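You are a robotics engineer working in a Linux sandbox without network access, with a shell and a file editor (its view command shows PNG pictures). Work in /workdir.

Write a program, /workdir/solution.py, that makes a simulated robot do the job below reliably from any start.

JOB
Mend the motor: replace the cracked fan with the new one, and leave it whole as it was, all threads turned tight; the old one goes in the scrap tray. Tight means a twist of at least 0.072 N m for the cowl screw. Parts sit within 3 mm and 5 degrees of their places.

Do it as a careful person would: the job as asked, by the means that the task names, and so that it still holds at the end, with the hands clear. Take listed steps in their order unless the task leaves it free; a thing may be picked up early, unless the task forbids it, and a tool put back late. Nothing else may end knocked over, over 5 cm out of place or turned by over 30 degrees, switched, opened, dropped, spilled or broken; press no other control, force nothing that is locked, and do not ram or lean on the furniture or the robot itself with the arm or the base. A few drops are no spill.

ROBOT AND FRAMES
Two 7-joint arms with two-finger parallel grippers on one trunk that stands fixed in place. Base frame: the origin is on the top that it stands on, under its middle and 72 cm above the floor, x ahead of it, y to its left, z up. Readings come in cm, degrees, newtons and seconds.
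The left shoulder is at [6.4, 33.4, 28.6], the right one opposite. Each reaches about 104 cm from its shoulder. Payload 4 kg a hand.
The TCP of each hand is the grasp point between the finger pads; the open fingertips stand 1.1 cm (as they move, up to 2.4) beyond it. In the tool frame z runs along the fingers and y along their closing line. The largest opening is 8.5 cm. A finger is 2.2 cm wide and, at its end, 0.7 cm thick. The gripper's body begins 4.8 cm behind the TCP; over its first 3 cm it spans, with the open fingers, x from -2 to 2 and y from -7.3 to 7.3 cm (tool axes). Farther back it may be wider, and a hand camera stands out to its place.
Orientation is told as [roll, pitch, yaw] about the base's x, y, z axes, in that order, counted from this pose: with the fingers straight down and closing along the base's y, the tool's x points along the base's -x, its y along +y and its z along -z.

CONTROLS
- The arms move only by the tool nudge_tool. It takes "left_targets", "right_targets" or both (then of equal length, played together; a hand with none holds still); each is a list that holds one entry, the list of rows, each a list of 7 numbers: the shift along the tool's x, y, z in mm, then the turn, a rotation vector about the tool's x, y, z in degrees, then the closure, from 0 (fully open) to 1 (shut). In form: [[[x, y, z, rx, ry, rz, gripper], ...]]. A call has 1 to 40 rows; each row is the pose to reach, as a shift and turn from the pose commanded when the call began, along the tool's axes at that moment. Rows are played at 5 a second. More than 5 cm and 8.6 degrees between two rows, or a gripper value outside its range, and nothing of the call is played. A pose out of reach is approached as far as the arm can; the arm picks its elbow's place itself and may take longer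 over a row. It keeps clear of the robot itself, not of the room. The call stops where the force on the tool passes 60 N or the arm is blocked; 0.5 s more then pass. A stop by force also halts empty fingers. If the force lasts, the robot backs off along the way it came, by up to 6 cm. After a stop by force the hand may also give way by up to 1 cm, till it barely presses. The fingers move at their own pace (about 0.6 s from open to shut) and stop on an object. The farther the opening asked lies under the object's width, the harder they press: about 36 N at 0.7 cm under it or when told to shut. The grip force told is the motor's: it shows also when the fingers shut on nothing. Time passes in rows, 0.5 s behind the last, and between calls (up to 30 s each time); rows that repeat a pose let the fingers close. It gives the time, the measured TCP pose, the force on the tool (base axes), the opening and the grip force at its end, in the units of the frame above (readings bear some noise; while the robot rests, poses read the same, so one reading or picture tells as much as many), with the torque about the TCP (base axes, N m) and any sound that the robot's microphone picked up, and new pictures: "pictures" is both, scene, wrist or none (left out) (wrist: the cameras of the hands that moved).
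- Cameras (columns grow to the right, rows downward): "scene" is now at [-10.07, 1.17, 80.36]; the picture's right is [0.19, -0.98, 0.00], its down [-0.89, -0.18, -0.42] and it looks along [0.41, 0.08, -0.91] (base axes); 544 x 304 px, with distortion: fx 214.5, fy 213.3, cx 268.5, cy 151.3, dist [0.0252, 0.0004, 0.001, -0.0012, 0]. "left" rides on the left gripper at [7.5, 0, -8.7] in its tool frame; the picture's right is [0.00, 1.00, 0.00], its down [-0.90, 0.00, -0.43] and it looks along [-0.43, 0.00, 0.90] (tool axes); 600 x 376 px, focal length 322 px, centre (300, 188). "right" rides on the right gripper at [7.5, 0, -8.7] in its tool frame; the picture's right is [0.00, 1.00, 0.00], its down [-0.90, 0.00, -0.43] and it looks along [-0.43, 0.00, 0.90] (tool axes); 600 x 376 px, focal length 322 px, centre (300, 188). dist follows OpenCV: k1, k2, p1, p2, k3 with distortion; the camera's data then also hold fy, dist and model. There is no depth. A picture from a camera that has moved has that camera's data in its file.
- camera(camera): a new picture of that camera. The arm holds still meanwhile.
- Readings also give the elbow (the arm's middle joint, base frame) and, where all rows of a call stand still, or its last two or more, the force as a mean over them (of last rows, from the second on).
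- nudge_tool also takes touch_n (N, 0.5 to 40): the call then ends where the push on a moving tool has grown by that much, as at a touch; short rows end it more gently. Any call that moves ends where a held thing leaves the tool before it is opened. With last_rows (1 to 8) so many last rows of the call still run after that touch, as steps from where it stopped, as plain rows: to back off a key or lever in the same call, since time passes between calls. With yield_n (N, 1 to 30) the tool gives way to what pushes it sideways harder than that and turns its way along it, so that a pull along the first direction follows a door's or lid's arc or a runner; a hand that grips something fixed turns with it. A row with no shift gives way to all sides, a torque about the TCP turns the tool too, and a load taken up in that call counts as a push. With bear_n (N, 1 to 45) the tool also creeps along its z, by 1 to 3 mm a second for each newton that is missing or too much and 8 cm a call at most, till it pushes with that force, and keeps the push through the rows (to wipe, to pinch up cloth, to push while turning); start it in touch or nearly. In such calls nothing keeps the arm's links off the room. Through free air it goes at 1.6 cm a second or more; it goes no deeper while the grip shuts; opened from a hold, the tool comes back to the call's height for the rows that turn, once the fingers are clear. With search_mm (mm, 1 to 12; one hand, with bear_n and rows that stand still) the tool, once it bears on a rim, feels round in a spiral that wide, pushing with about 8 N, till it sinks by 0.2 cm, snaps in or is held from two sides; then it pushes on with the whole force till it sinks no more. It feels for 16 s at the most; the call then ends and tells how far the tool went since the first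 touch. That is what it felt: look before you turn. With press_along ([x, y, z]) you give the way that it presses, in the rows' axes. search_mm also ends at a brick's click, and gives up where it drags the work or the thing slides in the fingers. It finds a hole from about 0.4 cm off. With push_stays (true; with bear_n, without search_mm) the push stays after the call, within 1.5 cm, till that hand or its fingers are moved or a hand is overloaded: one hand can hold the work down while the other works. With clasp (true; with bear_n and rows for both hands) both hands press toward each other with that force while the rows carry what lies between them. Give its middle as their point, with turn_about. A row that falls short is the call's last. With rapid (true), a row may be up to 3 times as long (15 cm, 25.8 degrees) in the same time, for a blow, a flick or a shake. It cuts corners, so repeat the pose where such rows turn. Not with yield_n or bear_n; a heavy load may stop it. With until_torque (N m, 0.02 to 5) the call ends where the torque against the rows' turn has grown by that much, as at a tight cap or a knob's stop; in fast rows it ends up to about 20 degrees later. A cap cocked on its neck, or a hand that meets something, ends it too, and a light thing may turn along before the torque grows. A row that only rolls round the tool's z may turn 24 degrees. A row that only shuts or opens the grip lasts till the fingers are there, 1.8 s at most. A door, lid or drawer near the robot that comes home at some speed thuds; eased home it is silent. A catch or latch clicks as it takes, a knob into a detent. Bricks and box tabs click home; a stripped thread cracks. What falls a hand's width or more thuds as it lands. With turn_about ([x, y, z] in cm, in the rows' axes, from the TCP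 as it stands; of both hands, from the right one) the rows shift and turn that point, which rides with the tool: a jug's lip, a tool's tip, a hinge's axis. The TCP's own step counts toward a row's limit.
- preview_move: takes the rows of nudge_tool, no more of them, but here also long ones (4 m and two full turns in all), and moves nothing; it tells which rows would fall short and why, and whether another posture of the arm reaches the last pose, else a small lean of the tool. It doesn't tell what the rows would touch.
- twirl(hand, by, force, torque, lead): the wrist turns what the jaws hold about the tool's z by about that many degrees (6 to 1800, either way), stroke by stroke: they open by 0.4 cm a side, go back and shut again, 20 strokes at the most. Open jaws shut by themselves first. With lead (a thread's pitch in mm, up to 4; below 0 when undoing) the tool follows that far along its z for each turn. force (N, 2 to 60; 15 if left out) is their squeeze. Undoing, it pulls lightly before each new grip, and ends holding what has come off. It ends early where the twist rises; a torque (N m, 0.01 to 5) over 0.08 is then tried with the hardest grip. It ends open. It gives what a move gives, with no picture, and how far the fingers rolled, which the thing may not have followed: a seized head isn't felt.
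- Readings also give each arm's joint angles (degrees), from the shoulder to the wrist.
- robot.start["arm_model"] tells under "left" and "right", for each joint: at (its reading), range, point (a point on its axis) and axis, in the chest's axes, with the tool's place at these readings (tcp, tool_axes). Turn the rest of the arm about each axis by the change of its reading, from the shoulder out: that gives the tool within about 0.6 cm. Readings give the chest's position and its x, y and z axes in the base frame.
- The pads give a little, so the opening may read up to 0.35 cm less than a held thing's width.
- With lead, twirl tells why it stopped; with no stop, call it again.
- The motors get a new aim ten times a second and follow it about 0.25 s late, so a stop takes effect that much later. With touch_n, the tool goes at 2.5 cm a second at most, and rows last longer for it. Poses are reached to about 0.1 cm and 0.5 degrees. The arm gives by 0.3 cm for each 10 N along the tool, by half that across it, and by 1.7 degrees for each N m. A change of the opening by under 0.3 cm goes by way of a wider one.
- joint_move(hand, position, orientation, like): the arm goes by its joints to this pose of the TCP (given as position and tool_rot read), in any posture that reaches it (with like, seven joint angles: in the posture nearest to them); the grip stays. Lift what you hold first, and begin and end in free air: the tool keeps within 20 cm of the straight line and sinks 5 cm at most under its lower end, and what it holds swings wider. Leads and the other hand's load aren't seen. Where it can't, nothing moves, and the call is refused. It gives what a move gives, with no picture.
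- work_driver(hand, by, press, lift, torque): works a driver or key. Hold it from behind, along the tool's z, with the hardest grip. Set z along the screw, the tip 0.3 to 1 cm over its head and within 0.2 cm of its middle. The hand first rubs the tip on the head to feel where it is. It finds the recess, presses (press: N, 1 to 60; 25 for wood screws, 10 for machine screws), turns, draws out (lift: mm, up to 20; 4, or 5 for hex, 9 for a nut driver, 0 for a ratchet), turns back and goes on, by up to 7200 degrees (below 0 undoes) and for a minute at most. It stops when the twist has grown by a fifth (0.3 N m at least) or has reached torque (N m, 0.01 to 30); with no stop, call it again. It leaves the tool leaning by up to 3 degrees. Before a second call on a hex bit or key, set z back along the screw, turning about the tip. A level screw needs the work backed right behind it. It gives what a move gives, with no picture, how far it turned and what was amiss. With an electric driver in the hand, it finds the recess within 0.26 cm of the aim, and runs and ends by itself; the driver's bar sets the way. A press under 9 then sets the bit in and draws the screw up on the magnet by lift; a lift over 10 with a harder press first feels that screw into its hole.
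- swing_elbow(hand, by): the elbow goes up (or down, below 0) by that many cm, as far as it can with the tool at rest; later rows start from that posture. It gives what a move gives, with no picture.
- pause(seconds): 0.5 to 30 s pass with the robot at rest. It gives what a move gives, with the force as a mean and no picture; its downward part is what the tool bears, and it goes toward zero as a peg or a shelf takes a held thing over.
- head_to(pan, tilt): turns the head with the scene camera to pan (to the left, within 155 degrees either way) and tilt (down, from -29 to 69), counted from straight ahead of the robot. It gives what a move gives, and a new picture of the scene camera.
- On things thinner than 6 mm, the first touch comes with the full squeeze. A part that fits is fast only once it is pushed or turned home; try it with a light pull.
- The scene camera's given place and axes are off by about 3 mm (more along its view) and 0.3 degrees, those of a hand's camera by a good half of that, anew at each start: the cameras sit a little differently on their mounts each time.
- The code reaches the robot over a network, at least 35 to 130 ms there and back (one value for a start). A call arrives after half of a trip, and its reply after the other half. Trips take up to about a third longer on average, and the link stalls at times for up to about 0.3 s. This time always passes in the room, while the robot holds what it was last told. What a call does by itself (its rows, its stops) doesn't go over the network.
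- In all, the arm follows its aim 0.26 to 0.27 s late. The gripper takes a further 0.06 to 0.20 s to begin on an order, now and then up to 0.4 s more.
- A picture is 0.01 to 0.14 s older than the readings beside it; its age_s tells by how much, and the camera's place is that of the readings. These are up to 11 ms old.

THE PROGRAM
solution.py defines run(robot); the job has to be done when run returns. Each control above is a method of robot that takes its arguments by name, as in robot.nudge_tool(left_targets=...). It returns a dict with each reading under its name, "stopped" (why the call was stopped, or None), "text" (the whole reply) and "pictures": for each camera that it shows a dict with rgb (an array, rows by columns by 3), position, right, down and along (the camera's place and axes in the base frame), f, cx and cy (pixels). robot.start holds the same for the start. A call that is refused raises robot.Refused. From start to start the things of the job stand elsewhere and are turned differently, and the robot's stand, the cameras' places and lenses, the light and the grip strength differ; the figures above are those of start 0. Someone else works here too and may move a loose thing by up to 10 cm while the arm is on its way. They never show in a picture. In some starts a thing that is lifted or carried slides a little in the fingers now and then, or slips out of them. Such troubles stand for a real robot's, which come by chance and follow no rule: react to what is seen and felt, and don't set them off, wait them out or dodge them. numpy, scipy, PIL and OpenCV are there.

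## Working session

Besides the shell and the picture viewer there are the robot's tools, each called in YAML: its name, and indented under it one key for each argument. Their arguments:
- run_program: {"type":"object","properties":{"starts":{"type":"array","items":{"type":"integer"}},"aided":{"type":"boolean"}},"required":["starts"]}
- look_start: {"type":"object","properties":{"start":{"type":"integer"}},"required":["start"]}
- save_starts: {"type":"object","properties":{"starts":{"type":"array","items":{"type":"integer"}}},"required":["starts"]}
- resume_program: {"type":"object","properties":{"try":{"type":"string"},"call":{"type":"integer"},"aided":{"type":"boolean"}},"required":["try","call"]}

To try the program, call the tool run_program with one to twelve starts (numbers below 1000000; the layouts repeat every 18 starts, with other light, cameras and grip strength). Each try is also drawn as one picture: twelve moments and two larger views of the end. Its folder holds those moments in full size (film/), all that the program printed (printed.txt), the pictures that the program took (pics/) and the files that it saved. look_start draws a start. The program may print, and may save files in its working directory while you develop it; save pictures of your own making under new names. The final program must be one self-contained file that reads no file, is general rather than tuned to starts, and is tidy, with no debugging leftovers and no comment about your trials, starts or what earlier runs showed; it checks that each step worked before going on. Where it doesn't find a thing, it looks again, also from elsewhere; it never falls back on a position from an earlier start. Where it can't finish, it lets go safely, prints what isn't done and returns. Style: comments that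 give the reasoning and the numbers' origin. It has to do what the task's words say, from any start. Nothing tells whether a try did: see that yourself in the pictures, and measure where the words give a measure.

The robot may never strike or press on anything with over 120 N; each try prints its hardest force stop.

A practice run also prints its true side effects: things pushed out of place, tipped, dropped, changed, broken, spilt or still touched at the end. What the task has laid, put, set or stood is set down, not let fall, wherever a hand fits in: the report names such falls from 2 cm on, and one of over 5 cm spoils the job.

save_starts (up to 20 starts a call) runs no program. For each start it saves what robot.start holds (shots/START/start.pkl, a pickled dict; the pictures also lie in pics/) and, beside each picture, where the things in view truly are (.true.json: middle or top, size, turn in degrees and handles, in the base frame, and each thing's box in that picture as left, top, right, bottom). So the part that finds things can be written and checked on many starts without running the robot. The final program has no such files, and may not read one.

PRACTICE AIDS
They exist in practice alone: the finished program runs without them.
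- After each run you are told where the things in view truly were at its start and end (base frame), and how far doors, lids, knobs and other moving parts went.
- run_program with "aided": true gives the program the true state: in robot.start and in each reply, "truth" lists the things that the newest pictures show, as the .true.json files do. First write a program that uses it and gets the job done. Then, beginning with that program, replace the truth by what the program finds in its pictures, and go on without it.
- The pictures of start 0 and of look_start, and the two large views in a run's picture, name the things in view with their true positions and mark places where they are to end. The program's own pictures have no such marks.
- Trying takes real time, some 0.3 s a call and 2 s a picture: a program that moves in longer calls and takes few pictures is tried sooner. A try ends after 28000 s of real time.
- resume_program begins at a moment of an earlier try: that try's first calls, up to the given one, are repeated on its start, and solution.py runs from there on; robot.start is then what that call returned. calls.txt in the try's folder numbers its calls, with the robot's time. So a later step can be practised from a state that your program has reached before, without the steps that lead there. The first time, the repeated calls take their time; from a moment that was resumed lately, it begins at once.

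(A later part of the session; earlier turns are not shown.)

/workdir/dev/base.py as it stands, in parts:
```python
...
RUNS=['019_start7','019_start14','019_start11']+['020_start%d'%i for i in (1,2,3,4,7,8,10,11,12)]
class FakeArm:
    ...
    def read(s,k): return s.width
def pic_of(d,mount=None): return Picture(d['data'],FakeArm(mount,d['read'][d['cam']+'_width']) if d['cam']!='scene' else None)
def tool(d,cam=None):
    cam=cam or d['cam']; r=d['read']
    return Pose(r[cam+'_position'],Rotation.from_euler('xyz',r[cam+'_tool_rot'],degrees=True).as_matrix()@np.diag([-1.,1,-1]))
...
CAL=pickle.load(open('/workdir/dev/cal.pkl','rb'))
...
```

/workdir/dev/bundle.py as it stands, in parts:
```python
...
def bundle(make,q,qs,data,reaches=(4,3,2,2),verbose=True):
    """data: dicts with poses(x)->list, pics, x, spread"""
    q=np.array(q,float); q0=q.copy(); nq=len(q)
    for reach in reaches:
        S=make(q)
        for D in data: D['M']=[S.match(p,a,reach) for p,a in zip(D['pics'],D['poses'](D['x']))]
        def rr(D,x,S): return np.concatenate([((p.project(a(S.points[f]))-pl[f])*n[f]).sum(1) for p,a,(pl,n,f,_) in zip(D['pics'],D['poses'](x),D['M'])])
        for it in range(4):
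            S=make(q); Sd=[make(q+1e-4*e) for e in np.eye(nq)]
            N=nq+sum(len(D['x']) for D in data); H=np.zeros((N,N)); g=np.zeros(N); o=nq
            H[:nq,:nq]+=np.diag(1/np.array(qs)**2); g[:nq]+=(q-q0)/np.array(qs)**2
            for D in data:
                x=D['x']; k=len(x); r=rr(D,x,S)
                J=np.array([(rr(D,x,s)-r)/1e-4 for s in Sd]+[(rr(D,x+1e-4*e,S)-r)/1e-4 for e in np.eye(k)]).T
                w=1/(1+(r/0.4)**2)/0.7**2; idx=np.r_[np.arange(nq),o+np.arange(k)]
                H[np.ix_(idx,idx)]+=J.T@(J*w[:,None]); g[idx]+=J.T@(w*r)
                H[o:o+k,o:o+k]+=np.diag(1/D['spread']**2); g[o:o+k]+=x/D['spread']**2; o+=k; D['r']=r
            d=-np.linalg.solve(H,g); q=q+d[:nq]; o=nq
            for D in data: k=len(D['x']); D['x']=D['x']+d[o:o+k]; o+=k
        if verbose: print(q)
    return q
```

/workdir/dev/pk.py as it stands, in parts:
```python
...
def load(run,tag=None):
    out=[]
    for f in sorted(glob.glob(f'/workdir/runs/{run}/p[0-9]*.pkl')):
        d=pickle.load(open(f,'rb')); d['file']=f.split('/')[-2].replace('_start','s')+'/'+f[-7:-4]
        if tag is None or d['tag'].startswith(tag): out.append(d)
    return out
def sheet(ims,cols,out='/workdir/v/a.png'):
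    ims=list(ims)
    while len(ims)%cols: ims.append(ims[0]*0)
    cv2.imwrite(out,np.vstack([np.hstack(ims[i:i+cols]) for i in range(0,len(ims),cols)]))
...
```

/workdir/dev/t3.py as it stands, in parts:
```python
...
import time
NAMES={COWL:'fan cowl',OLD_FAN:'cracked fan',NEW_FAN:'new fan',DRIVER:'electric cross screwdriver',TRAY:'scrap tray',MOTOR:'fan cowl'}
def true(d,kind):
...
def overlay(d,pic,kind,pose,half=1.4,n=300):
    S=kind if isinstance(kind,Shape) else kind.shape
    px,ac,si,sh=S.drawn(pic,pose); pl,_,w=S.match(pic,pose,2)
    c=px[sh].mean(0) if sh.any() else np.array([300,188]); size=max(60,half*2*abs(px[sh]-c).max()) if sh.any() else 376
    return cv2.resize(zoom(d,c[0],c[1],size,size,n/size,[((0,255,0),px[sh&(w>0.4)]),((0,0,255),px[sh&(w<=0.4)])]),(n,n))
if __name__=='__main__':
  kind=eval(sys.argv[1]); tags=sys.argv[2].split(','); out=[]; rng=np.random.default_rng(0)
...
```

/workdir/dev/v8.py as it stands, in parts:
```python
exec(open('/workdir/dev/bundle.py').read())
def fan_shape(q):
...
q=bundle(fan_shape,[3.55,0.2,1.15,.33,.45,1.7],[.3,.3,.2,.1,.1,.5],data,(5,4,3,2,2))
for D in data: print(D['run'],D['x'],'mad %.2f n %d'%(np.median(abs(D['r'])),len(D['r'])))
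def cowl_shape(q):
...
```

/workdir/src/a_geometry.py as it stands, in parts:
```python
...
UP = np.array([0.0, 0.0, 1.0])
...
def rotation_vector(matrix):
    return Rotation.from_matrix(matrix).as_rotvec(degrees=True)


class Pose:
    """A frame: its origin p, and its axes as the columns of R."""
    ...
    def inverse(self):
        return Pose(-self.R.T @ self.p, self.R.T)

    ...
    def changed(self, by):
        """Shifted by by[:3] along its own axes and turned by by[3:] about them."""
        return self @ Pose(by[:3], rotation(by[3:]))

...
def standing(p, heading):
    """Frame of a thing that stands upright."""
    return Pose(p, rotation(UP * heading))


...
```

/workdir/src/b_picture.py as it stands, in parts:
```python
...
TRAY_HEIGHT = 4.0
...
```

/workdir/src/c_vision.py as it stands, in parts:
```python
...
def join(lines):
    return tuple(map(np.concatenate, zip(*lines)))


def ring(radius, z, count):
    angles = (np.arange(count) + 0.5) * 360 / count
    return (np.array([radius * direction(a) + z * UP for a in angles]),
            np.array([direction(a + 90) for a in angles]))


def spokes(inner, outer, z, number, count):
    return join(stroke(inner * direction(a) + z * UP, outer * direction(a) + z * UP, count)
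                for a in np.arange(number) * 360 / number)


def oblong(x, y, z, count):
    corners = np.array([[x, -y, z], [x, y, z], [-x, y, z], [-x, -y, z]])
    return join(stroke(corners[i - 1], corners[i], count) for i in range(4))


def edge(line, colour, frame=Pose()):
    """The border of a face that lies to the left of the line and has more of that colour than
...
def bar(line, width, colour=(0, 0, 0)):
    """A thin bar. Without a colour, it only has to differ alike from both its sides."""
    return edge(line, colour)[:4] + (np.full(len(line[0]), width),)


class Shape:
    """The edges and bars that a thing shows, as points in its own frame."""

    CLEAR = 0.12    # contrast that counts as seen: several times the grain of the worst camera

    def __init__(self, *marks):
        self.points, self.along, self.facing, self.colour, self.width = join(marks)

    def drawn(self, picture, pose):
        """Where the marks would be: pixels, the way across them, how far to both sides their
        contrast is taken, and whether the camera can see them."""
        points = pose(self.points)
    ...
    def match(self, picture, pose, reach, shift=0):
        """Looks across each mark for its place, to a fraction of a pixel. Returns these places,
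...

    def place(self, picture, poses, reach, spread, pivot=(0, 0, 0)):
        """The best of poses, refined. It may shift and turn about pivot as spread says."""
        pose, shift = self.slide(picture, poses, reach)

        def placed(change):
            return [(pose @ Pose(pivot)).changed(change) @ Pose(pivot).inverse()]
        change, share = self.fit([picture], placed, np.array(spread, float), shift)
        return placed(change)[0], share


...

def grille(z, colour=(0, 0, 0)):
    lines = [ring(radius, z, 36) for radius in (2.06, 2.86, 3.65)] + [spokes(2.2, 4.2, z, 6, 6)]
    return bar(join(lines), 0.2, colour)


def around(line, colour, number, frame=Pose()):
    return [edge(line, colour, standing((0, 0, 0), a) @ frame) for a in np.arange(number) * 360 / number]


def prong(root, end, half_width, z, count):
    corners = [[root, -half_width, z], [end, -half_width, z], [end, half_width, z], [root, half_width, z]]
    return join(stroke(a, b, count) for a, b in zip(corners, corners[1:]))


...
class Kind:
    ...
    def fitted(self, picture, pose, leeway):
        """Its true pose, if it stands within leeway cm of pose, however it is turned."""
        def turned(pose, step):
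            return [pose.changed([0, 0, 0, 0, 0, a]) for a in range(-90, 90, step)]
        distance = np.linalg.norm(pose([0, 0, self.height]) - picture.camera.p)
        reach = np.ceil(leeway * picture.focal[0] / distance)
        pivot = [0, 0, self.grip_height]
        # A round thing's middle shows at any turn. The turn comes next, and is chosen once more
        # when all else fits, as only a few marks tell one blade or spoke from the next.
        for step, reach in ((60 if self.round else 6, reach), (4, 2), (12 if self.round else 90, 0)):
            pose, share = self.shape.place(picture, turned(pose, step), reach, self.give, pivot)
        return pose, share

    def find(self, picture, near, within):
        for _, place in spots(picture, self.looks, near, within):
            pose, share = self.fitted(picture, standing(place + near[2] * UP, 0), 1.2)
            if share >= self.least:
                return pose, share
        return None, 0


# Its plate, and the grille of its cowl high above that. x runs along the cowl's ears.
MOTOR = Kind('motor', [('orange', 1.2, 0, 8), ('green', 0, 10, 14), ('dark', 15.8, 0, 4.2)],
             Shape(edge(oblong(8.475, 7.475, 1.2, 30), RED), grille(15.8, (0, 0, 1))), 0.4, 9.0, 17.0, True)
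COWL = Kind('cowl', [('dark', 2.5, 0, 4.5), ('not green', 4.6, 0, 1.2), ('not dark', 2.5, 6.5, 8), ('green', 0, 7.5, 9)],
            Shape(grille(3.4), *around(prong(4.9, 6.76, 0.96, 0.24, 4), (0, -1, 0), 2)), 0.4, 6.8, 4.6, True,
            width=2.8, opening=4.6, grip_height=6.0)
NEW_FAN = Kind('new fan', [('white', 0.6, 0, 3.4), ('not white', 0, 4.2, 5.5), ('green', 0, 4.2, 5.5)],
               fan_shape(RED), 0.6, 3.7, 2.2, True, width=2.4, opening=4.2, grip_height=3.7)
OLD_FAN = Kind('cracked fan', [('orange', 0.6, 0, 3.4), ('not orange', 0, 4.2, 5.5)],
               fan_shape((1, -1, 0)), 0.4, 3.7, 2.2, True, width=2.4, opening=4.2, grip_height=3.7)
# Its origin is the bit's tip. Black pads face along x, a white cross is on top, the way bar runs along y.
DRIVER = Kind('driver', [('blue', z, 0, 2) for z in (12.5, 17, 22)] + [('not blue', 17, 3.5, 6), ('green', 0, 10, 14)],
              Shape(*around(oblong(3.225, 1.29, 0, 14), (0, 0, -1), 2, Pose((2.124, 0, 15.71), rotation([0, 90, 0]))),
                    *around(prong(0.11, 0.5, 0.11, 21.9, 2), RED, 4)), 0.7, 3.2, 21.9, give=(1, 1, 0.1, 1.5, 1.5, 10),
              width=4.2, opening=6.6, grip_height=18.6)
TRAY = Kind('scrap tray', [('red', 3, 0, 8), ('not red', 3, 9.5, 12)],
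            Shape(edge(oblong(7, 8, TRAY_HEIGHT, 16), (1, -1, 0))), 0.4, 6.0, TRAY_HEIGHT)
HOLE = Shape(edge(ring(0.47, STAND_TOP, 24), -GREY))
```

```bash
cd /workdir && sed -i "s/^if __name__=='__main__':/t=0\nif __name__=='__main__':/" dev/t3.py && python3 dev/t3.py NEW_FAN "find new fan,near new fan" 0.8; python3 dev/t3.py COWL "find cowl,near cowl,left cowl" 0.6
```

```text
019s7  1797885299.5s
019s14 | 32 0.12  -17° s0.65 | 33 0.12  -16° s0.60 0.5s
019s11 0.5s
020s1  | 32 0.11  -17° s0.70 | 33 NONE 0.58 1.7s
020s2  | 32 0.07  -18° s0.72 | 33 0.02  -18° s0.64 0.6s
020s3  | 32 0.02   17° s0.68 | 33 0.02  -17° s0.60 0.5s
020s4  0.5s
020s7  | 32 0.04   18° s0.71 | 33 0.03  -18° s0.61 0.5s
020s8  | 32 0.03   17° s0.74 | 33 NONE 0.58 2.3s
020s10 2.4s
020s11 | 32 0.05   18° s0.66 | 33 0.05  -16° s0.62 0.6s
020s12 | 32 0.10  -17° s0.69 | 33 0.09  -18° s0.61 0.6s
16
019s7  1797885312.8s
019s14 | 25 0.06  -86° s0.42 | 39 0.06    1° s0.55 | 40 NONE 0.35 2.4s
019s11 2.4s
020s1  | 25 0.09  -77° s0.46 | 39 0.11   -5° s0.57 | 40 0.07  -77° s0.43 0.7s
020s2  | 25 NONE 0.32 | 39 0.06   -1° s0.52 | 40 NONE 0.34 2.3s
020s3  | 25 NONE 0.40 | 39 0.06    5° s0.46 | 40 0.08  -89° s0.42 0.6s
020s4  | 25 0.06  -78° s0.62 0.7s
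020s7  | 25 0.03   87° s0.42 | 39 0.03  -17° s0.51 | 40 0.04  -89° s0.44 0.9s
020s8  | 25 NONE 0.38 | 39 0.07   -3° s0.48 | 40 0.07   90° s0.42 1.3s
020s10 1.3s
020s11 | 25 0.05  -89° s0.48 | 39 0.05  -30° s0.52 | 40 0.05  -78° s0.48 0.8s
020s12 | 25 NONE 0.38 | 39 NONE 0.40 | 40 NONE 0.38 2.5s
25
```

```bash
cd /workdir && sed -i "s/for a in range(-90, 90, step)\]/for a in range(0, 180, step)]/" src/c_vision.py && python3 dev/t3.py NEW_FAN "find new fan,near new fan" 0.8; python3 dev/t3.py COWL "find cowl,near cowl,left cowl" 0.6
```

```text
019s7  1797885351.3s
019s14 | 32 0.14    0° s0.90 | 33 0.14    0° s0.94 0.5s
019s11 0.5s
020s1  | 32 0.13    1° s0.94 | 33 0.15    1° s0.91 0.6s
020s2  | 32 0.08    0° s0.94 | 33 0.03    0° s0.97 0.5s
020s3  | 32 0.01   -0° s0.94 | 33 0.02   -0° s0.94 0.5s
020s4  0.6s
020s7  | 32 0.04    0° s0.97 | 33 0.03    0° s0.96 0.5s
020s8  | 32 0.01   -0° s0.94 | 33 0.06   -0° s0.97 0.5s
020s10 0.5s
020s11 | 32 0.05    0° s0.91 | 33 0.05    0° s0.94 0.4s
020s12 | 32 0.12   -0° s0.96 | 33 0.10   -0° s0.96 0.5s
0
019s7  1797885360.0s
019s14 | 25 0.06    0° s0.57 | 39 0.06    0° s0.67 | 40 0.05    0° s0.60 0.7s
019s11 0.7s
020s1  | 25 0.09    0° s0.61 | 39 0.11    0° s0.85 | 40 0.08    0° s0.65 0.7s
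020s2  | 25 0.01   -0° s0.48 | 39 0.06   -0° s0.57 | 40 0.04   -0° s0.51 0.9s
020s3  | 25 0.07    1° s0.65 | 39 0.06    1° s0.70 | 40 0.08    1° s0.61 0.7s
020s4  | 25 0.06   -1° s0.89 0.7s
020s7  | 25 0.03   -0° s0.67 | 39 0.03   -0° s0.76 | 40 0.04   -0° s0.65 0.7s
020s8  | 25 0.07   -0° s0.55 | 39 0.06   -0° s0.70 | 40 0.06   -1° s0.59 0.8s
020s10 0.8s
020s11 | 25 0.06    1° s0.66 | 39 0.05    1° s0.74 | 40 0.05    1° s0.62 0.7s
020s12 | 25 0.03   -0° s0.54 | 39 0.02   -0° s0.66 | 40 0.02   -0° s0.56 0.7s
9
```

View /workdir/v/a.png

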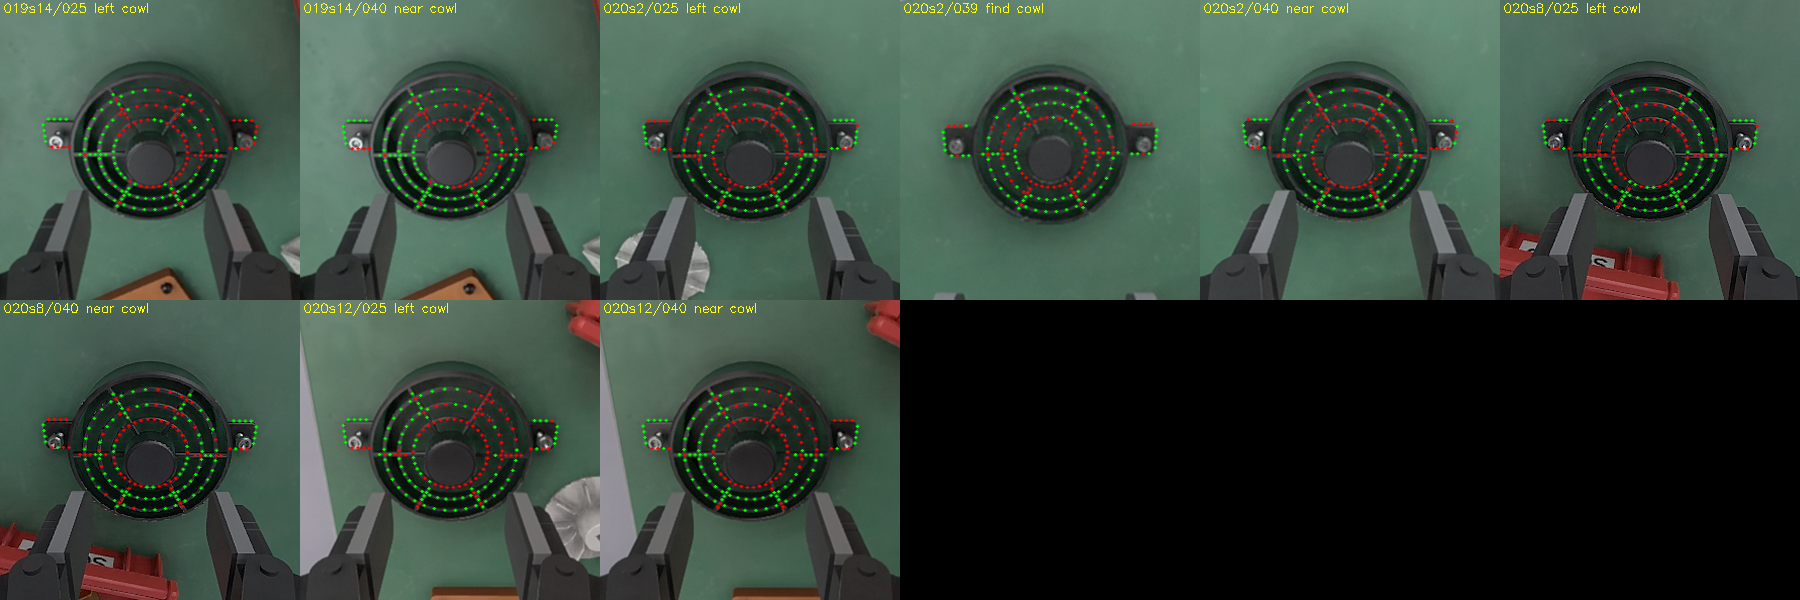

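```bash
cd /workdir && sed -i "s/CLEAR = 0.12 /CLEAR = 0.08 /" src/c_vision.py && python3 dev/t3.py COWL "find cowl,near cowl,left cowl" 0.0 | tail -12; python3 dev/t3.py MOTOR "motor" 0.5; python3 dev/t3.py TRAY "tray,tray held,left cracked fan" 0.6; cp v/a.png v/a1.png; python3 dev/t3.py DRIVER "find driver,near driver,left driver" 0.8
```

```text
019s14 | 25 0.06    0° s0.64 | 39 0.07    0° s0.76 | 40 0.06    0° s0.70 0.7s
019s11 0.7s
020s1  | 25 0.09    0° s0.68 | 39 0.11    0° s0.92 | 40 0.08    0° s0.69 0.7s
020s2  | 25 0.01   -0° s0.56 | 39 0.06   -0° s0.67 | 40 0.04   -0° s0.54 0.7s
020s3  | 25 0.07    1° s0.68 | 39 0.06    1° s0.77 | 40 0.07    1° s0.65 0.6s
020s4  | 25 0.06   -1° s0.90 0.6s
020s7  | 25 0.03   -0° s0.70 | 39 0.03   -0° s0.82 | 40 0.04   -0° s0.70 0.6s
020s8  | 25 0.07   -0° s0.58 | 39 0.06   -0° s0.73 | 40 0.06   -1° s0.61 0.6s
020s10 0.6s
020s11 | 25 0.06    1° s0.70 | 39 0.05    1° s0.84 | 40 0.05    1° s0.65 0.5s
020s12 | 25 0.03   -0° s0.60 | 39 0.02   -0° s0.78 | 40 0.02   -0° s0.62 0.5s
0
019s7  | 04 0.05   -0° s0.77 | 05 0.05   -0° s0.84 | 06 0.04   -0° s0.76 | 07 0.04    0° s0.70 | 08 0.06   -0° s0.74 | 09 0.08   -0° s0.79 0.5s
019s14 | 04 0.21    0° s0.72 | 05 0.19   -0° s0.72 | 06 0.12   -0° s0.74 | 07 0.14    0° s0.69 | 08 0.14    0° s0.78 | 09 0.18    0° s0.78 0.5s
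019s11 | 04 0.05    0° s0.76 | 05 0.03    0° s0.80 | 06 0.04    0° s0.70 | 07 0.02    0° s0.71 | 08 0.05    0° s0.79 | 09 0.05    0° s0.80 0.4s
020s1  | 04 0.17   -0° s0.79 | 05 0.09    0° s0.76 | 06 0.12    0° s0.73 | 07 0.10    0° s0.72 | 08 0.11    0° s0.76 | 09 0.14    0° s0.80 0.5s
020s2  | 04 0.03    0° s0.77 | 05 0.02    0° s0.78 | 06 0.03    0° s0.76 | 07 0.04   -0° s0.75 | 08 0.02   -0° s0.70 | 09 0.02    0° s0.71 0.5s
020s3  | 04 0.05    0° s0.78 | 05 0.07    0° s0.78 | 06 0.05    0° s0.74 | 07 0.03    0° s0.72 | 08 0.03    0° s0.79 | 09 0.02    0° s0.83 0.5s
020s4  | 04 0.06   -0° s0.75 | 05 0.03   -0° s0.72 | 06 0.04   -0° s0.75 | 07 0.03   -0° s0.75 | 08 0.04    0° s0.75 | 09 0.03    0° s0.80 0.6s
020s7  | 04 0.05   -0° s0.74 | 05 0.06   -0° s0.81 | 06 0.05    0° s0.76 | 07 0.04    0° s0.70 | 08 0.06   -0° s0.73 | 09 0.06   -0° s0.78 0.6s
020s8  | 04 0.04   -0° s0.81 | 05 0.81   -0° s0.44 | 06 0.07   -0° s0.78 | 07 0.07   -0° s0.80 | 08 0.05   -0° s0.75 | 09 0.08   -0° s0.78 0.5s
020s10 | 04 0.14   -0° s0.81 | 05 0.19   -0° s0.83 | 06 0.13   -0° s0.72 | 07 0.11   -0° s0.72 | 08 0.13   -0° s0.76 | 09 0.15   -0° s0.81 0.5s
020s11 | 04 0.06    0° s0.75 | 05 0.05    0° s0.77 | 06 0.04    0° s0.73 | 07 0.04    0° s0.73 | 08 0.04    0° s0.78 | 09 0.06    0° s0.82 0.5s
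020s12 | 04 0.01   -0° s0.75 | 05 0.04   -0° s0.70 | 06 0.02   -0° s0.73 | 07 0.01   -0° s0.70 | 08 0.01   -0° s0.78 | 09 0.02   -0° s0.80 0.5s
1
019s7  1797885451.3s
019s14 | 26 0.14  -90° s0.98 | 30 2.15  -90° s0.54 | 31 NONE 0.62 5.4s
019s11 5.4s
020s1  | 26 0.03  -90° s0.97 | 30 2.22   90° s0.44 | 31 0.01  -90° s0.63 2.1s
020s2  | 26 0.11   90° s1.00 | 30 0.06   90° s0.64 | 31 0.02   90° s0.83 1.7s
020s3  | 26 0.05  -89° s1.00 | 30 2.74  -89° s0.54 | 31 0.83  -89° s0.57 2.5s
020s4  2.5s
020s7  | 26 0.12  -90° s0.97 | 30 0.07  -90° s0.57 | 31 0.09  -90° s0.74 1.7s
020s8  | 26 0.13  -90° s0.89 | 30 0.17  -90° s0.56 | 31 0.17  -90° s0.75 2.0s
020s10 2.0s
020s11 | 26 0.01  -89° s0.98 | 30 0.07  -90° s0.63 | 31 0.09  -89° s0.74 2.0s
020s12 | 26 0.06   90° s1.00 | 30 2.14  -90° s0.51 | 31 NONE 0.62 6.1s
24
019s7  | 10 0.07    0° s0.97 | 11 0.05   -0° s1.00 | 20 0.05    0° s1.00 3.1s
019s14 | 10 0.18    0° s1.00 | 11 0.08    0° s1.00 | 20 0.06    0° s1.00 | 46 0.00    0° s1.00 | 47 0.03    0° s1.00 | 58 0.13   -0° s1.00 2.8s
019s11 | 10 0.11    0° s1.00 | 11 0.08   -0° s1.00 | 20 0.08   -0° s1.00 2.9s
020s1  | 10 0.15    0° s1.00 | 11 0.08    0° s1.00 | 20 0.13    1° s1.00 | 46 0.11    0° s1.00 | 47 0.09    1° s1.00 | 58 0.07    0° s1.00 2.1s
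020s2  | 10 0.03    0° s1.00 | 11 0.03    0° s1.00 | 20 NONE 0.51 | 46 NONE 0.53 | 47 NONE 0.53 3.2s
020s3  | 10 0.04    0° s1.00 | 11 0.06    0° s1.00 | 20 0.03    0° s1.00 | 46 0.03    1° s0.97 | 47 0.05    1° s1.00 3.0s
020s4  | 10 0.11    0° s1.00 | 11 0.08    0° s1.00 | 20 0.10   -0° s1.00 2.7s
020s7  | 10 0.07    0° s0.99 | 11 0.02    0° s1.00 | 20 0.08    0° s1.00 1.9s
020s8  | 10 0.05   -1° s1.00 | 11 0.04    0° s1.00 | 20 0.04    0° s1.00 | 46 0.03   -0° s1.00 | 47 0.02    0° s1.00 | 58 0.05   -0° s1.00 2.9s
020s10 | 10 0.03   -1° s1.00 | 11 0.02   -0° s1.00 | 20 0.07   -1° s1.00 2.7s
020s11 | 10 0.13   -0° s1.00 | 11 0.10    0° s1.00 | 20 0.01   -0° s1.00 | 46 0.28    0° s1.00 | 47 0.05    0° s1.00 | 58 0.06    0° s1.00 3.1s
020s12 | 10 0.15   -0° s1.00 | 11 0.11   -0° s1.00 | 20 0.07   -0° s1.00 | 46 0.31   -1° s1.00 | 47 0.12   -1° s1.00 | 58 0.07    0° s1.00 3.1s
5
```

View /workdir/v/a.png

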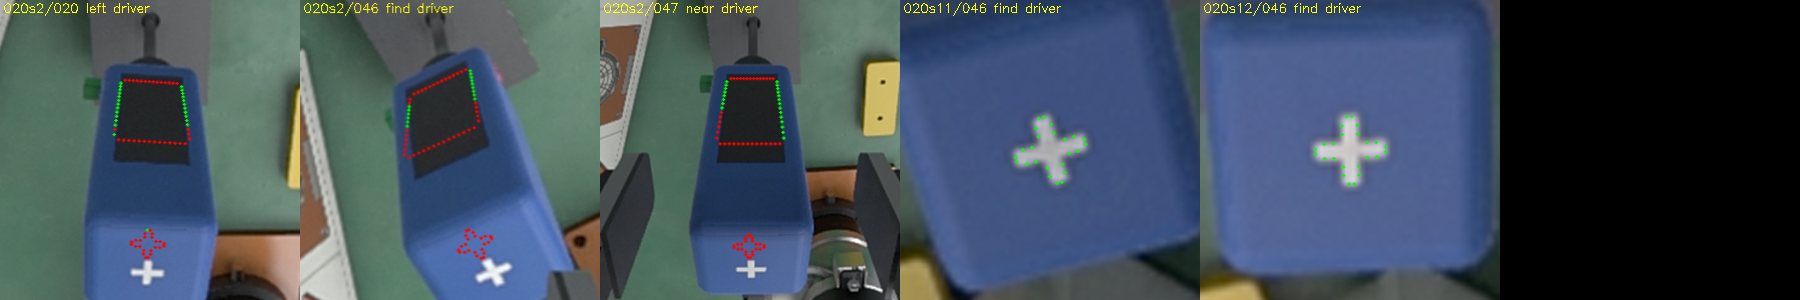

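```bash
cd /workdir && python3 - <<'E'
s=open('src/c_vision.py').read()
s=s.replace('''    def place(self, picture, poses, reach, spread, pivot=(0, 0, 0)):
        """The best of poses, refined. It may shift and turn about pivot as spread says."""''','''    def place(self, picture, poses, reach, spread, pivot=Pose()):
        """The best of poses, refined. It may shift along and turn about the axes of pivot, a frame
        that rides with it, as far as spread says."""''')
s=s.replace("[(pose @ Pose(pivot)).changed(change) @ Pose(pivot).inverse()]","[(pose @ pivot).changed(change) @ pivot.inverse()]")
s=s.replace("pivot = [0, 0, self.grip_height]","pivot = Pose(UP * self.grip_height)")
s=s.replace("self.fitted(picture, standing(place + near[2] * UP, 0), 1.2)","self.fitted(picture, standing(place + near[2] * UP, 0), 0.6 + 0.15 * self.radius)")
s=s.replace('''        return None, 0

''','''        return None, 0

    def held(self, picture, hand, grip):
        """Its frame in the hand's frame. The pads fix it along y, but between them it can slide
        and swing, so a poor fit is tried again from all such places."""
        pads = Pose([0, 0, 1.5])
        slid = [[x, 0, z, 0, swing, 0] for x in np.arange(-0.6, 0.7, 0.3) for z in np.arange(-0.3, 1.6, 0.3)
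                for swing in np.arange(-18, 19, 3)]
        best = None, 0
        for changes, reach in (([np.zeros(6)], 8), (slid, 3)):
            poses = [(hand @ pads).changed(change) @ pads.inverse() @ grip for change in changes]
            pose, share = self.shape.place(picture, poses, reach, (0.3, 0.2, 0.3, 1, 3, 3), grip.inverse() @ pads)
            if share > best[1]:
                best = hand.inverse() @ pose, share
            if share >= self.least + 0.1:
                break
        return best

''')
s=s.replace("grille(15.8, (0, 0, 1))), 0.4,","grille(15.8, (0, 0, 1))), 0.55,").replace("oblong(7, 8, TRAY_HEIGHT, 16), (1, -1, 0))), 0.4, 6.0","oblong(8, 7, TRAY_HEIGHT, 16), (1, -1, 0))), 0.75, 8.0")
open('src/c_vision.py','w').write(s)
E
cat > dev/t4.py <<'E'
exec(open('/workdir/dev/t3.py').read().split('\nif __name__')[0])
kind=eval(sys.argv[1]); pert=float(sys.argv[2]); out=[]; rng=np.random.default_rng(0)
for run in RUNS:
    cam,mount,p,h=CAL[run]; line=run[:3]+'s'+run[9:].ljust(2); n=0
    for d in load(run):
        if d['tag'] not in ('held '+kind.name,)+(('tray held',) if kind is OLD_FAN else ()): continue
        n+=1
        if kind is DRIVER and n%3!=1: continue
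        T=tool(d); g=Pose(*d['grip']); pic=pic_of(d,mount if d['cam']==cam else None); t=time.time()
        pads=Pose([0,0,1.5]); g0=pads.changed(pert*np.r_[rng.normal(0,.2),0,-rng.uniform(0,1),0,rng.normal(0,6),0])@pads.inverse()@g
        r,share=kind.held(pic,T,g0)
        e=r.p-g.p; rv=rotation_vector(r.R@g.R.T)
        line+=' | %s %5.2f %5.2f %5.2f %4.1f %4.1f %4.1f s%.2f'%(d['file'][-2:],*e,*rv,share)
        if np.linalg.norm(e)>0.25 or share<float(sys.argv[3]) or abs(rv).max()>2: out.append(overlay(d,pic,kind,T@r))
    if n: print(line,'%.1fs'%(time.time()-t))
if out: sheet(out[:18],6)
print(len(out))
E
python3 dev/t4.py NEW_FAN 0 0.6; cp v/a.png v/a1.png; python3 dev/t4.py OLD_FAN 0 0.5;  cp v/a.png v/a2.png;  python3 dev/t4.py COWL 0 0.6
```

```text
019s14 | 35  0.03 -0.13 -0.02  0.2  0.1 -0.6 s0.83 | 36  0.06 -0.13  0.01  0.3 -0.3 -0.5 s0.83 0.1s
020s1  | 35  0.01 -0.11 -0.08  0.2  0.3 -0.8 s0.81 | 36 -0.01 -0.11 -0.14  1.1  0.6 -0.3 s0.72 0.1s
020s2  | 35  0.02  0.01  0.04  0.3 -0.1  0.5 s0.83 | 36  0.02  0.04 -0.08 -0.3  0.7  0.2 s0.69 1.5s
020s3  | 35  0.03 -0.01 -0.09  0.1  0.2  0.1 s0.88 | 36  0.03 -0.03 -0.12 -0.2 -0.1  0.3 s0.88 0.1s
020s7  | 35  0.07  0.00 -0.05  0.0 -0.3  0.1 s0.82 | 36  0.11  0.04 -0.11 -0.8  0.2 -0.3 s0.79 0.1s
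020s8  | 35 -0.01 -0.04 -0.10  0.3 -0.1  0.2 s0.85 | 36 -0.03 -0.06 -0.06  0.4 -0.2  0.2 s0.85 0.1s
020s11 | 35 -0.01 -0.09 -0.06  0.2  0.3 -0.7 s0.81 | 36 -0.02 -0.10 -0.12  1.2  0.7 -0.2 s0.68 1.6s
020s12 | 35  0.00 -0.09 -0.06  0.1  0.2  0.1 s0.78 | 36  0.04 -0.06 -0.03 -0.0  0.0  0.3 s0.92 0.1s
0
019s14 | 29  0.06 -0.10 -0.05  1.2  0.9  0.1 s0.59 | 30 -0.03 -0.15  0.04  1.1  0.9  0.0 s0.47 1.6s
020s1  | 29  0.03 -0.17 -0.16  1.1  0.6  0.3 s0.67 | 30 -0.16 -0.16  0.05  0.2  0.4  0.0 s0.58 0.1s
020s2  | 29  0.09 -0.02 -0.13 -0.9  0.4 -0.3 s0.69 | 30  0.18 -0.01 -0.11 -0.1  0.9 -0.1 s0.63 0.1s
020s3  | 29  0.06 -0.01 -0.10  0.5 -0.1 -0.3 s0.68 | 30 -0.05 -0.01  0.03  0.9  0.2 -0.1 s0.61 0.1s
020s7  | 29 -0.06 -0.08  0.02  0.1  0.6 -0.0 s0.56 | 30 -0.07 -0.07  0.03  0.0  0.6  0.1 s0.47 1.6s
020s8  | 29  0.00 -0.15  0.03 -0.4  0.4 -0.4 s0.65 | 30  0.06 -0.22 -0.06  0.5  0.8  0.2 s0.49 1.6s
020s11 | 29  0.07 -0.06 -0.13  1.6  0.8  0.1 s0.69 | 30 -0.11 -0.07 -0.04  0.9  0.5 -0.3 s0.55 0.1s
020s12 | 29 -0.02 -0.05  0.01  0.1  0.5 -0.1 s0.61 | 30  0.07 -0.08 -0.19  1.2  1.2  0.4 s0.51 0.1s
3
019s14 | 24 -0.16  0.03  0.07  0.3 -2.0  0.6 s0.67 | 42 -0.02 -0.02  0.07  0.4 -1.1 -0.0 s0.70 | 43 -0.05  0.04  0.07  0.1 -1.8 -0.3 s0.81 0.1s
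020s1  | 24 -0.15 -0.05  0.02  0.1 -1.6  0.2 s0.61 | 42 -0.08 -0.06  0.04  0.1 -1.3  0.1 s0.69 | 43 -0.10 -0.05  0.04  0.1 -1.6  0.1 s0.72 0.1s
020s2  | 24 -0.02  0.02  0.05 -0.4 -0.8 -0.2 s0.57 | 42 -0.06 -0.03  0.08 -0.5 -0.6  0.3 s0.69 | 43 -0.03  0.02  0.09 -0.4 -0.7  0.2 s0.76 0.1s
020s3  | 24 -0.03 -0.01  0.00  0.1 -1.4 -0.3 s0.59 | 42 -0.03  0.07  0.07  0.7 -0.5 -0.3 s0.61 | 43 -0.03  0.05  0.00  0.2 -1.5 -0.5 s0.68 0.1s
020s4  | 24 -0.04 -0.05  0.08 -0.0 -1.5 -0.1 s0.60 0.1s
020s7  | 24 -0.01 -0.03 -0.02 -0.2 -0.6 -0.1 s0.55 0.1s
020s8  | 24 -0.03 -0.08  0.03  0.0 -1.9  0.2 s0.55 | 42 -0.02 -0.08 -0.02 -0.6 -0.3  0.4 s0.60 | 43 -0.01 -0.08  0.01 -0.4 -0.2  0.4 s0.61 0.1s
020s11 | 24 -0.09 -0.00  0.05 -0.0 -2.1 -0.1 s0.65 | 42 -0.15 -0.09  0.07  0.5 -0.8 -0.1 s0.65 | 43 -0.06 -0.13  0.02 -0.4 -0.6 -0.7 s0.74 0.1s
020s12 | 24 -0.07  0.03  0.05 -0.4 -0.9 -0.2 s0.55 | 42 -0.04  0.03  0.09  0.3 -0.5  0.4 s0.65 | 43 -0.05  0.01  0.05 -0.5 -0.8 -0.1 s0.72 0.1s
8
```

View /workdir/v/a.png

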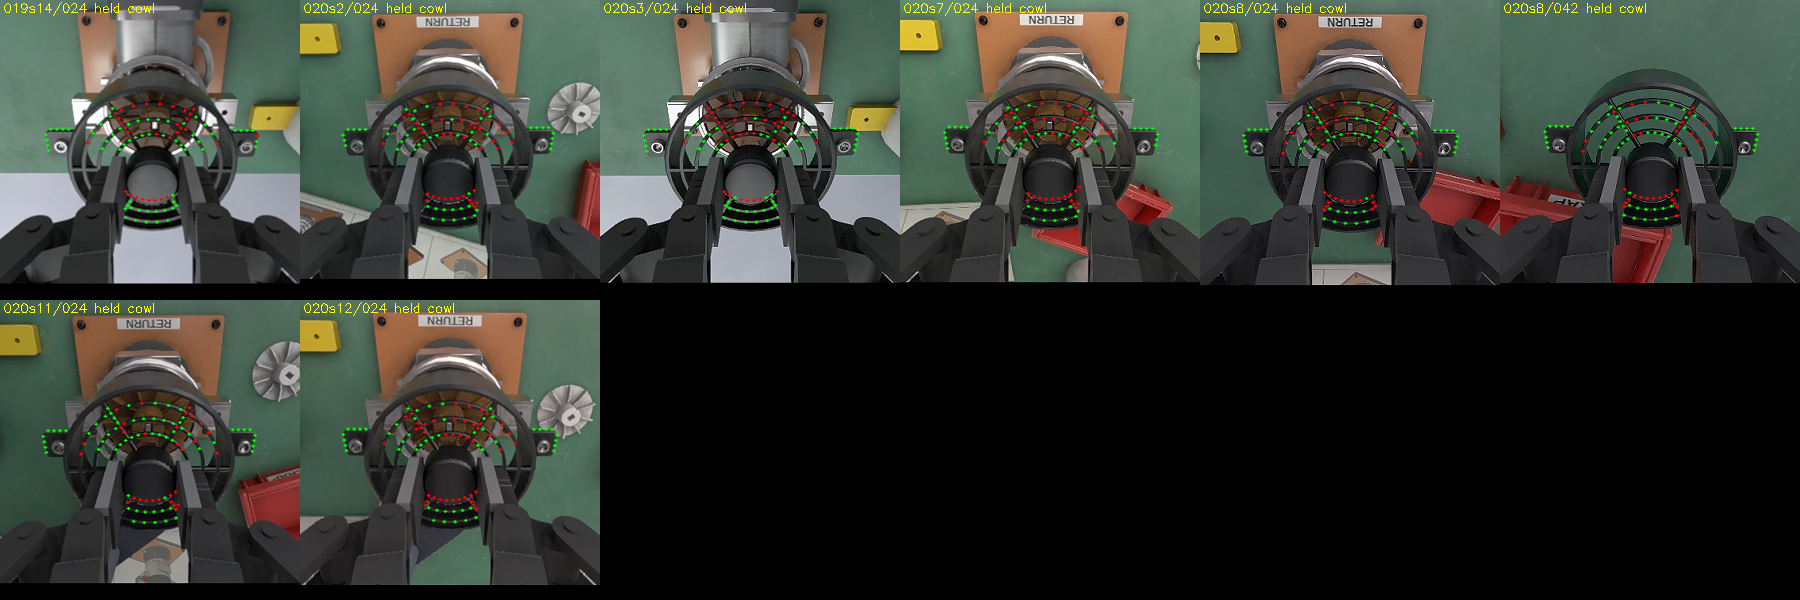

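```bash
cd /workdir && cat > dev/v9.py <<'E'
exec(open('/workdir/dev/bundle.py').read())
def wall(radius,z,count,way):
    P,T,F,C,W=edge(ring(radius,z,count),(0,-1,0)); return P,T,way*P*[1,1,0]/radius,C,W
def cowl_shape(q):
    return Shape(bar(join([ring(q[0],q[2],36),ring(q[1],q[2],44),spokes(2.2,4.2,q[2],6,6)]),0.2),
       *around(prong(4.9,q[3],q[4],q[5],4),(0,-1,0),2), wall(q[6],q[7],50,1), wall(q[8],q[9],50,-1))
data=[]
for run in RUNS:
    cam,mount,p,h=CAL[run]
    ds=[d for d in load(run,'find cowl')[:1]+load(run,'near cowl')[1:2] if d['cam']==cam]
    if not ds: continue
    pics=[pic_of(d,mount) for d in ds]; t=ds[0]['T']['fan cowl']; F=standing(np.r_[t['centre'][:2],0],t['yaw'])
    def poses(x,F=F): return [F.changed(x)]*2
    data.append(dict(run=run,pics=pics,poses=poses,x=np.zeros(6),spread=np.array([.5,.5,.003,.01,.01,3])))
    for d in load(run,'held cowl'):
        T=tool(d); g=Pose(*d['grip']); piv=Pose([0,0,1.5])
        def poses(x,T=T,g=g): return [(T@piv).changed(x)@piv.inverse()@g]
        data.append(dict(run=d['file'],pics=[pic_of(d,mount)],poses=poses,x=np.zeros(6),spread=np.array([.1,.2,.03,.5,.1,2])))
q=bundle(cowl_shape,[2.86,3.65,3.3,6.76,.96,.24,4.6,0.0,4.57,3.3],[.1,.1,.3,.2,.2,.3,.2,.3,.2,.3],data,(4,3,3,2,2))
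for D in data: D['spread']=np.array([.3,.3,.3,1,3,3])
bundle(cowl_shape,q,[1e-4]*10,data,(3,2,2),False)
for D in data: print(D['run'],D['x'].round(2),'mad %.2f n %d'%(np.median(abs(D['r'])),len(D['r'])))
print(np.mean([D['x'] for D in data if len(D['pics'])==1],0),np.std([D['x'] for D in data if len(D['pics'])==1],0))
E
python3 dev/v9.py
```

```text
Traceback (most recent call last):
  File "/workdir/dev/v9.py", line 19, in <module>
    q=bundle(cowl_shape,[2.86,3.65,3.3,6.76,.96,.24,4.6,0.0,4.57,3.3],[.1,.1,.3,.2,.2,.3,.2,.3,.2,.3],data,(4,3,3,2,2))
  File "<string>", line 15, in bundle
  File "<string>", line 9, in rr
ValueError: not enough values to unpack (expected 4, got 3)
```

```bash
cd /workdir && python3 - <<'E'
s=open('dev/bundle.py').read()
s=s.replace("D['M']=[S.match(p,a,reach) for p,a in zip(D['pics'],D['poses'](D['x']))]","D['M']=[(lambda m:(m[0],m[1],m[2]>0,0))(S.match(p,a,reach)) for p,a in zip(D['pics'],D['poses'](D['x']))]")
open('dev/bundle.py','w').write(s)
E
python3 dev/v9.py
```

```text
[2.876 3.668 3.353 6.724 0.949 0.287 4.568 0.061 4.587 3.186]
[2.877 3.668 3.355 6.719 0.954 0.3   4.581 0.187 4.596 3.171]
[2.878 3.669 3.354 6.719 0.955 0.302 4.581 0.194 4.598 3.166]
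[2.879 3.669 3.349 6.721 0.959 0.299 4.585 0.207 4.603 3.16 ]
[2.879 3.669 3.35  6.721 0.96  0.3   4.585 0.207 4.603 3.159]
019_start14 [-0.06 -0.03 -0.06  0.42  0.06  0.42] mad 0.20 n 282
019s14/024 [-0.06  0.04  0.02  0.2  -0.63  0.54] mad 0.20 n 64
019s14/042 [ 0.05  0.01  0.05  0.38 -0.53 -0.21] mad 0.20 n 84
019s14/043 [ 0.06  0.05  0.04  0.08 -0.85 -0.3 ] mad 0.25 n 80
020_start1 [-0.08 -0.03 -0.01  0.33  0.03  0.17] mad 0.19 n 294
020s1/024 [-0.09 -0.04 -0.02  0.12 -0.32 -0.  ] mad 0.21 n 70
020s1/042 [-0.   -0.06  0.02 -0.09 -0.59 -0.02] mad 0.13 n 75
020s1/043 [-0.02 -0.04  0.   -0.02 -0.55 -0.04] mad 0.20 n 77
020_start2 [-0.01  0.05 -0.01  0.27 -0.37 -0.49] mad 0.27 n 291
020s2/024 [ 0.06  0.01 -0.01 -0.22 -0.58 -0.2 ] mad 0.23 n 71
020s2/042 [-0.03 -0.06  0.03 -0.44  0.04  0.26] mad 0.26 n 83
020s2/043 [ 0.02 -0.01  0.05 -0.39 -0.31  0.24] mad 0.20 n 76
020_start3 [ 0.08 -0.01  0.    0.04 -0.26  0.76] mad 0.22 n 302
020s3/024 [ 0.03  0.   -0.04  0.12 -0.26 -0.42] mad 0.20 n 71
020s3/042 [ 0.01  0.12  0.01  0.61 -0.01 -0.33] mad 0.28 n 82
020s3/043 [ 0.05  0.06 -0.04  0.09 -0.49 -0.64] mad 0.15 n 70
020_start7 [ 0.04 -0.    0.01 -0.58 -0.11 -0.18] mad 0.19 n 304
020s7/024 [ 0.06 -0.02 -0.04  0.03 -0.53  0.05] mad 0.25 n 63
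020_start8 [ 0.04 -0.01  0.03  0.66 -0.37 -0.49] mad 0.27 n 301
020s8/024 [ 0.1  -0.04 -0.03  0.3  -0.93  0.24] mad 0.20 n 72
020s8/042 [-0.01 -0.11 -0.06 -0.46  0.33  0.45] mad 0.25 n 76
020s8/043 [ 0.03 -0.12 -0.04 -0.45 -0.04  0.46] mad 0.28 n 77
020_start11 [-0.01  0.07  0.   -0.08  0.4   0.64] mad 0.20 n 318
020s11/024 [ 0.03 -0.02 -0.   -0.18 -0.73 -0.28] mad 0.24 n 62
020s11/042 [-0.12 -0.09  0.    0.24  0.28 -0.26] mad 0.16 n 79
020s11/043 [-0.02 -0.16 -0.02 -0.34 -0.09 -0.69] mad 0.27 n 71
020_start12 [ 0.01  0.05 -0.05  0.13  0.02 -0.12] mad 0.23 n 299
020s12/024 [ 0.    0.02  0.02 -0.3  -0.53 -0.16] mad 0.17 n 62
020s12/042 [ 0.01  0.02  0.05  0.05 -0.27  0.38] mad 0.21 n 82
020s12/043 [-0.01 -0.01  0.02 -0.37 -0.29 -0.14] mad 0.27 n 75
[ 0.006 -0.019  0.001 -0.047 -0.359 -0.049] [0.05  0.062 0.033 0.293 0.328 0.338]
```

```bash
cd /workdir && python3 - <<'E'
s=open('src/c_vision.py').read()
s=s.replace('''def grille(z, colour=(0, 0, 0)):
    lines = [ring(radius, z, 36) for radius in (2.06, 2.86, 3.65)] + [spokes(2.2, 4.2, z, 6, 6)]
    return bar(join(lines), 0.2, colour)
''','''def grille(z, colour=(0, 0, 0)):
    return bar(join([ring(2.87, z, 36), ring(3.66, z, 44), spokes(2.2, 4.2, z, 6, 6)]), 0.2, colour)


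def wall(z, way):
    """The cowl's outline: its foot on the side that faces the camera, its top on the other."""
    points, along, _, colour, width = edge(ring(4.59, z, 50), (0, -1, 0))
    return points, along, way * points * [1, 1, 0] / 4.59, colour, width
''')
s=s.replace("Shape(grille(3.4), *around(prong(4.9, 6.76, 0.96, 0.24, 4), (0, -1, 0), 2)), 0.4,","Shape(grille(3.35), wall(0.2, 1), wall(3.16, -1), *around(prong(4.9, 6.72, 0.96, 0.3, 4), (0, -1, 0), 2)), 0.45,")
open('src/c_vision.py','w').write(s)
E
python3 dev/t4.py COWL 1 0.5; python3 dev/t4.py NEW_FAN 1 0.5;  python3 dev/t4.py DRIVER 1 0.5; python3 - <<'E'
import pickle
S=pickle.load(open('/workdir/shots/0/start.pkl','rb')); print(S['arm_model']['left']['range'])
E
```

```text
019s14 | 24 -0.14  0.03  0.03  0.3 -1.7  0.7 s0.59 | 42 -0.01 -0.02  0.05  0.4 -0.9 -0.2 s0.70 | 43 -0.01  0.04  0.03  0.2 -1.2 -0.2 s0.76 1.4s
020s1  | 24 -0.13 -0.05 -0.01  0.2 -1.6  0.1 s0.57 | 42 -0.05 -0.05  0.01 -0.0 -0.8  0.0 s0.71 | 43 -0.08 -0.05  0.00  0.2 -1.5  0.2 s0.70 1.4s
020s2  | 24  0.00  0.04 -0.00  0.0 -1.1 -0.0 s0.62 | 42 -0.03 -0.02  0.03 -0.4 -0.3  0.3 s0.73 | 43  0.03  0.02  0.00 -0.3 -0.2  0.2 s0.66 1.5s
020s3  | 24 -0.02  0.00 -0.03  0.3 -2.1 -0.3 s0.64 | 42  0.00  0.07  0.01  0.8 -0.1 -0.3 s0.70 | 43 -0.03  0.06 -0.01  0.1 -2.2 -0.6 s0.74 1.4s
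020s4  | 24 -0.01 -0.05  0.05 -0.1 -0.9 -0.1 s0.63 1.5s
020s7  | 24  0.11 -0.07 -0.17  0.3 -0.0  0.2 s0.53 1.5s
020s8  | 24  0.22  0.02 -0.27 -0.3  0.5  0.2 s0.53 | 42  0.01 -0.07 -0.07 -0.4 -0.1  0.4 s0.67 | 43  0.03 -0.07 -0.06 -0.3 -0.4  0.4 s0.60 1.4s
020s11 | 24 -0.04  0.01 -0.00  0.1 -1.4 -0.1 s0.62 | 42 -0.10 -0.11 -0.00  0.2  0.2 -0.3 s0.72 | 43 -0.01 -0.08 -0.02  0.6  2.0 -0.3 s0.55 1.5s
020s12 | 24 -0.05  0.05  0.02  0.0 -1.0  0.0 s0.51 | 42 -0.01  0.02  0.04  0.1 -0.3  0.4 s0.74 | 43 -0.02  0.02  0.00 -0.4 -0.4 -0.1 s0.70 2.4s
4
019s14 | 35  0.06 -0.16 -0.03  0.8  0.7 -0.2 s0.74 | 36  0.05 -0.13  0.01  0.4 -0.3 -0.5 s0.81 1.6s
020s1  | 35 -0.00 -0.11 -0.20  0.2 -1.9 -0.9 s0.75 | 36 -0.01 -0.11 -0.14  1.1  0.8 -0.3 s0.72 1.6s
020s2  | 35  0.02  0.01  0.04  0.3 -0.1  0.5 s0.83 | 36  0.03  0.05 -0.10 -0.4  0.7  0.1 s0.71 1.6s
020s3  | 35  0.04 -0.01 -0.10  0.2  0.2  0.1 s0.88 | 36  0.03 -0.03 -0.12 -0.2 -0.1  0.3 s0.90 1.7s
020s7  | 35  0.07  0.00 -0.05 -0.0 -0.3  0.0 s0.82 | 36  0.11  0.05 -0.13 -1.0  0.3 -0.4 s0.77 0.1s
020s8  | 35 -0.00 -0.04 -0.10  0.3 -0.1  0.2 s0.85 | 36 -0.03 -0.06 -0.06  0.4 -0.2  0.2 s0.84 1.7s
020s11 | 35 -0.01 -0.09 -0.06  0.2  0.3 -0.7 s0.81 | 36 -0.02 -0.10 -0.13  1.2  0.6 -0.2 s0.70 1.7s
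020s12 | 35  0.01 -0.10 -0.06  0.2  0.3  0.1 s0.77 | 36  0.04 -0.06 -0.02 -0.1  0.0  0.3 s0.93 1.7s
0
019s7  | 13  0.02 -0.00 -0.01 -0.1 -0.0 -0.0 s1.00 | 18  0.05  0.05 -0.00 -0.2  0.1 -0.0 s1.00 0.1s
019s14 | 13 -0.12  0.31  0.05 -0.7 -0.3 -0.4 s1.00 | 18 -0.13  0.16  0.10 -0.4 -0.4 -0.4 s1.00 | 52 -0.19  0.11  0.04 -0.4 -0.5  0.1 s0.80 | 56 -0.20  0.18  0.10 -0.5 -0.5  0.3 s1.00 0.1s
019s11 | 13 -0.04  0.05  0.06 -0.1 -0.3 -0.4 s1.00 | 18 -0.14 -0.03  0.05  0.2 -0.4 -0.4 s1.00 0.1s
020s1  | 13 -0.11  0.19  0.06 -0.4 -0.3 -0.5 s1.00 | 18 -0.14  0.14  0.04 -0.3 -0.4 -0.3 s1.00 | 52 -0.08  0.03  0.03 -0.3 -0.4 -0.2 s0.97 | 56 -0.11  0.11 -0.02 -0.3 -0.5 -0.7 s1.00 0.1s
020s2  | 13  0.07  0.05  0.03 -0.3 -0.0  0.2 s1.00 | 18  0.04  0.01 -0.01 -0.2 -0.1  0.3 s1.00 1.8s
020s3  | 13  0.03  0.12 -0.01 -0.3 -0.1 -0.0 s1.00 | 18  0.04  0.05 -0.00  0.0  0.1  0.1 s1.00 1.8s
020s4  | 13 -0.04 -0.02  0.05 -0.0 -0.2 -0.1 s1.00 | 18 -0.11 -0.17  0.09  0.3 -0.1 -0.0 s1.00 0.1s
020s7  | 13  0.01  0.02  0.05  0.1 -0.0 -0.1 s1.00 | 18 -0.04  0.01  0.04  0.1 -0.3 -0.2 s1.00 0.1s
020s8  | 13 -0.03  0.04  0.00 -0.3 -0.3  0.3 s1.00 | 18 -0.06 -0.00  0.02 -0.2 -0.3  0.2 s1.00 | 52 -0.08  0.09  0.03 -0.3 -1.4  0.2 s0.96 | 56 -0.12  0.06  0.00 -0.3 -1.5 -0.1 s1.00 1.9s
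020s10 | 13  0.09 -0.07  0.04  0.1  0.0  0.4 s1.00 | 18  0.09 -0.03  0.03  0.1  0.1  0.3 s0.99 1.8s
020s11 | 13 -0.12 -0.03  0.03  0.2 -0.4 -0.3 s1.00 | 18 -0.10 -0.11  0.10  0.3 -0.4 -0.0 s1.00 | 52 -0.09 -0.02  0.03 -0.1 -1.1 -0.0 s0.95 | 56 -0.17  0.00  0.04 -0.1 -1.5 -0.2 s1.00 1.8s
020s12 | 13 -0.08  0.16  0.06 -0.4 -0.3  0.0 s1.00 | 18 -0.06  0.12  0.04 -0.2 -0.2  0.1 s1.00 | 52 -0.17 -0.11  0.03  0.3 -0.9  0.2 s0.93 | 56 -0.31 -0.06  0.00  0.1 -1.3  0.1 s0.96 1.8s
3
[[-175.0, 175.0], [-126.0, 126.0], [-175.0, 175.0], [2.0, 145.0], [-175.0, 175.0], [-117.0, 117.0], [-175.0, 175.0]]
```

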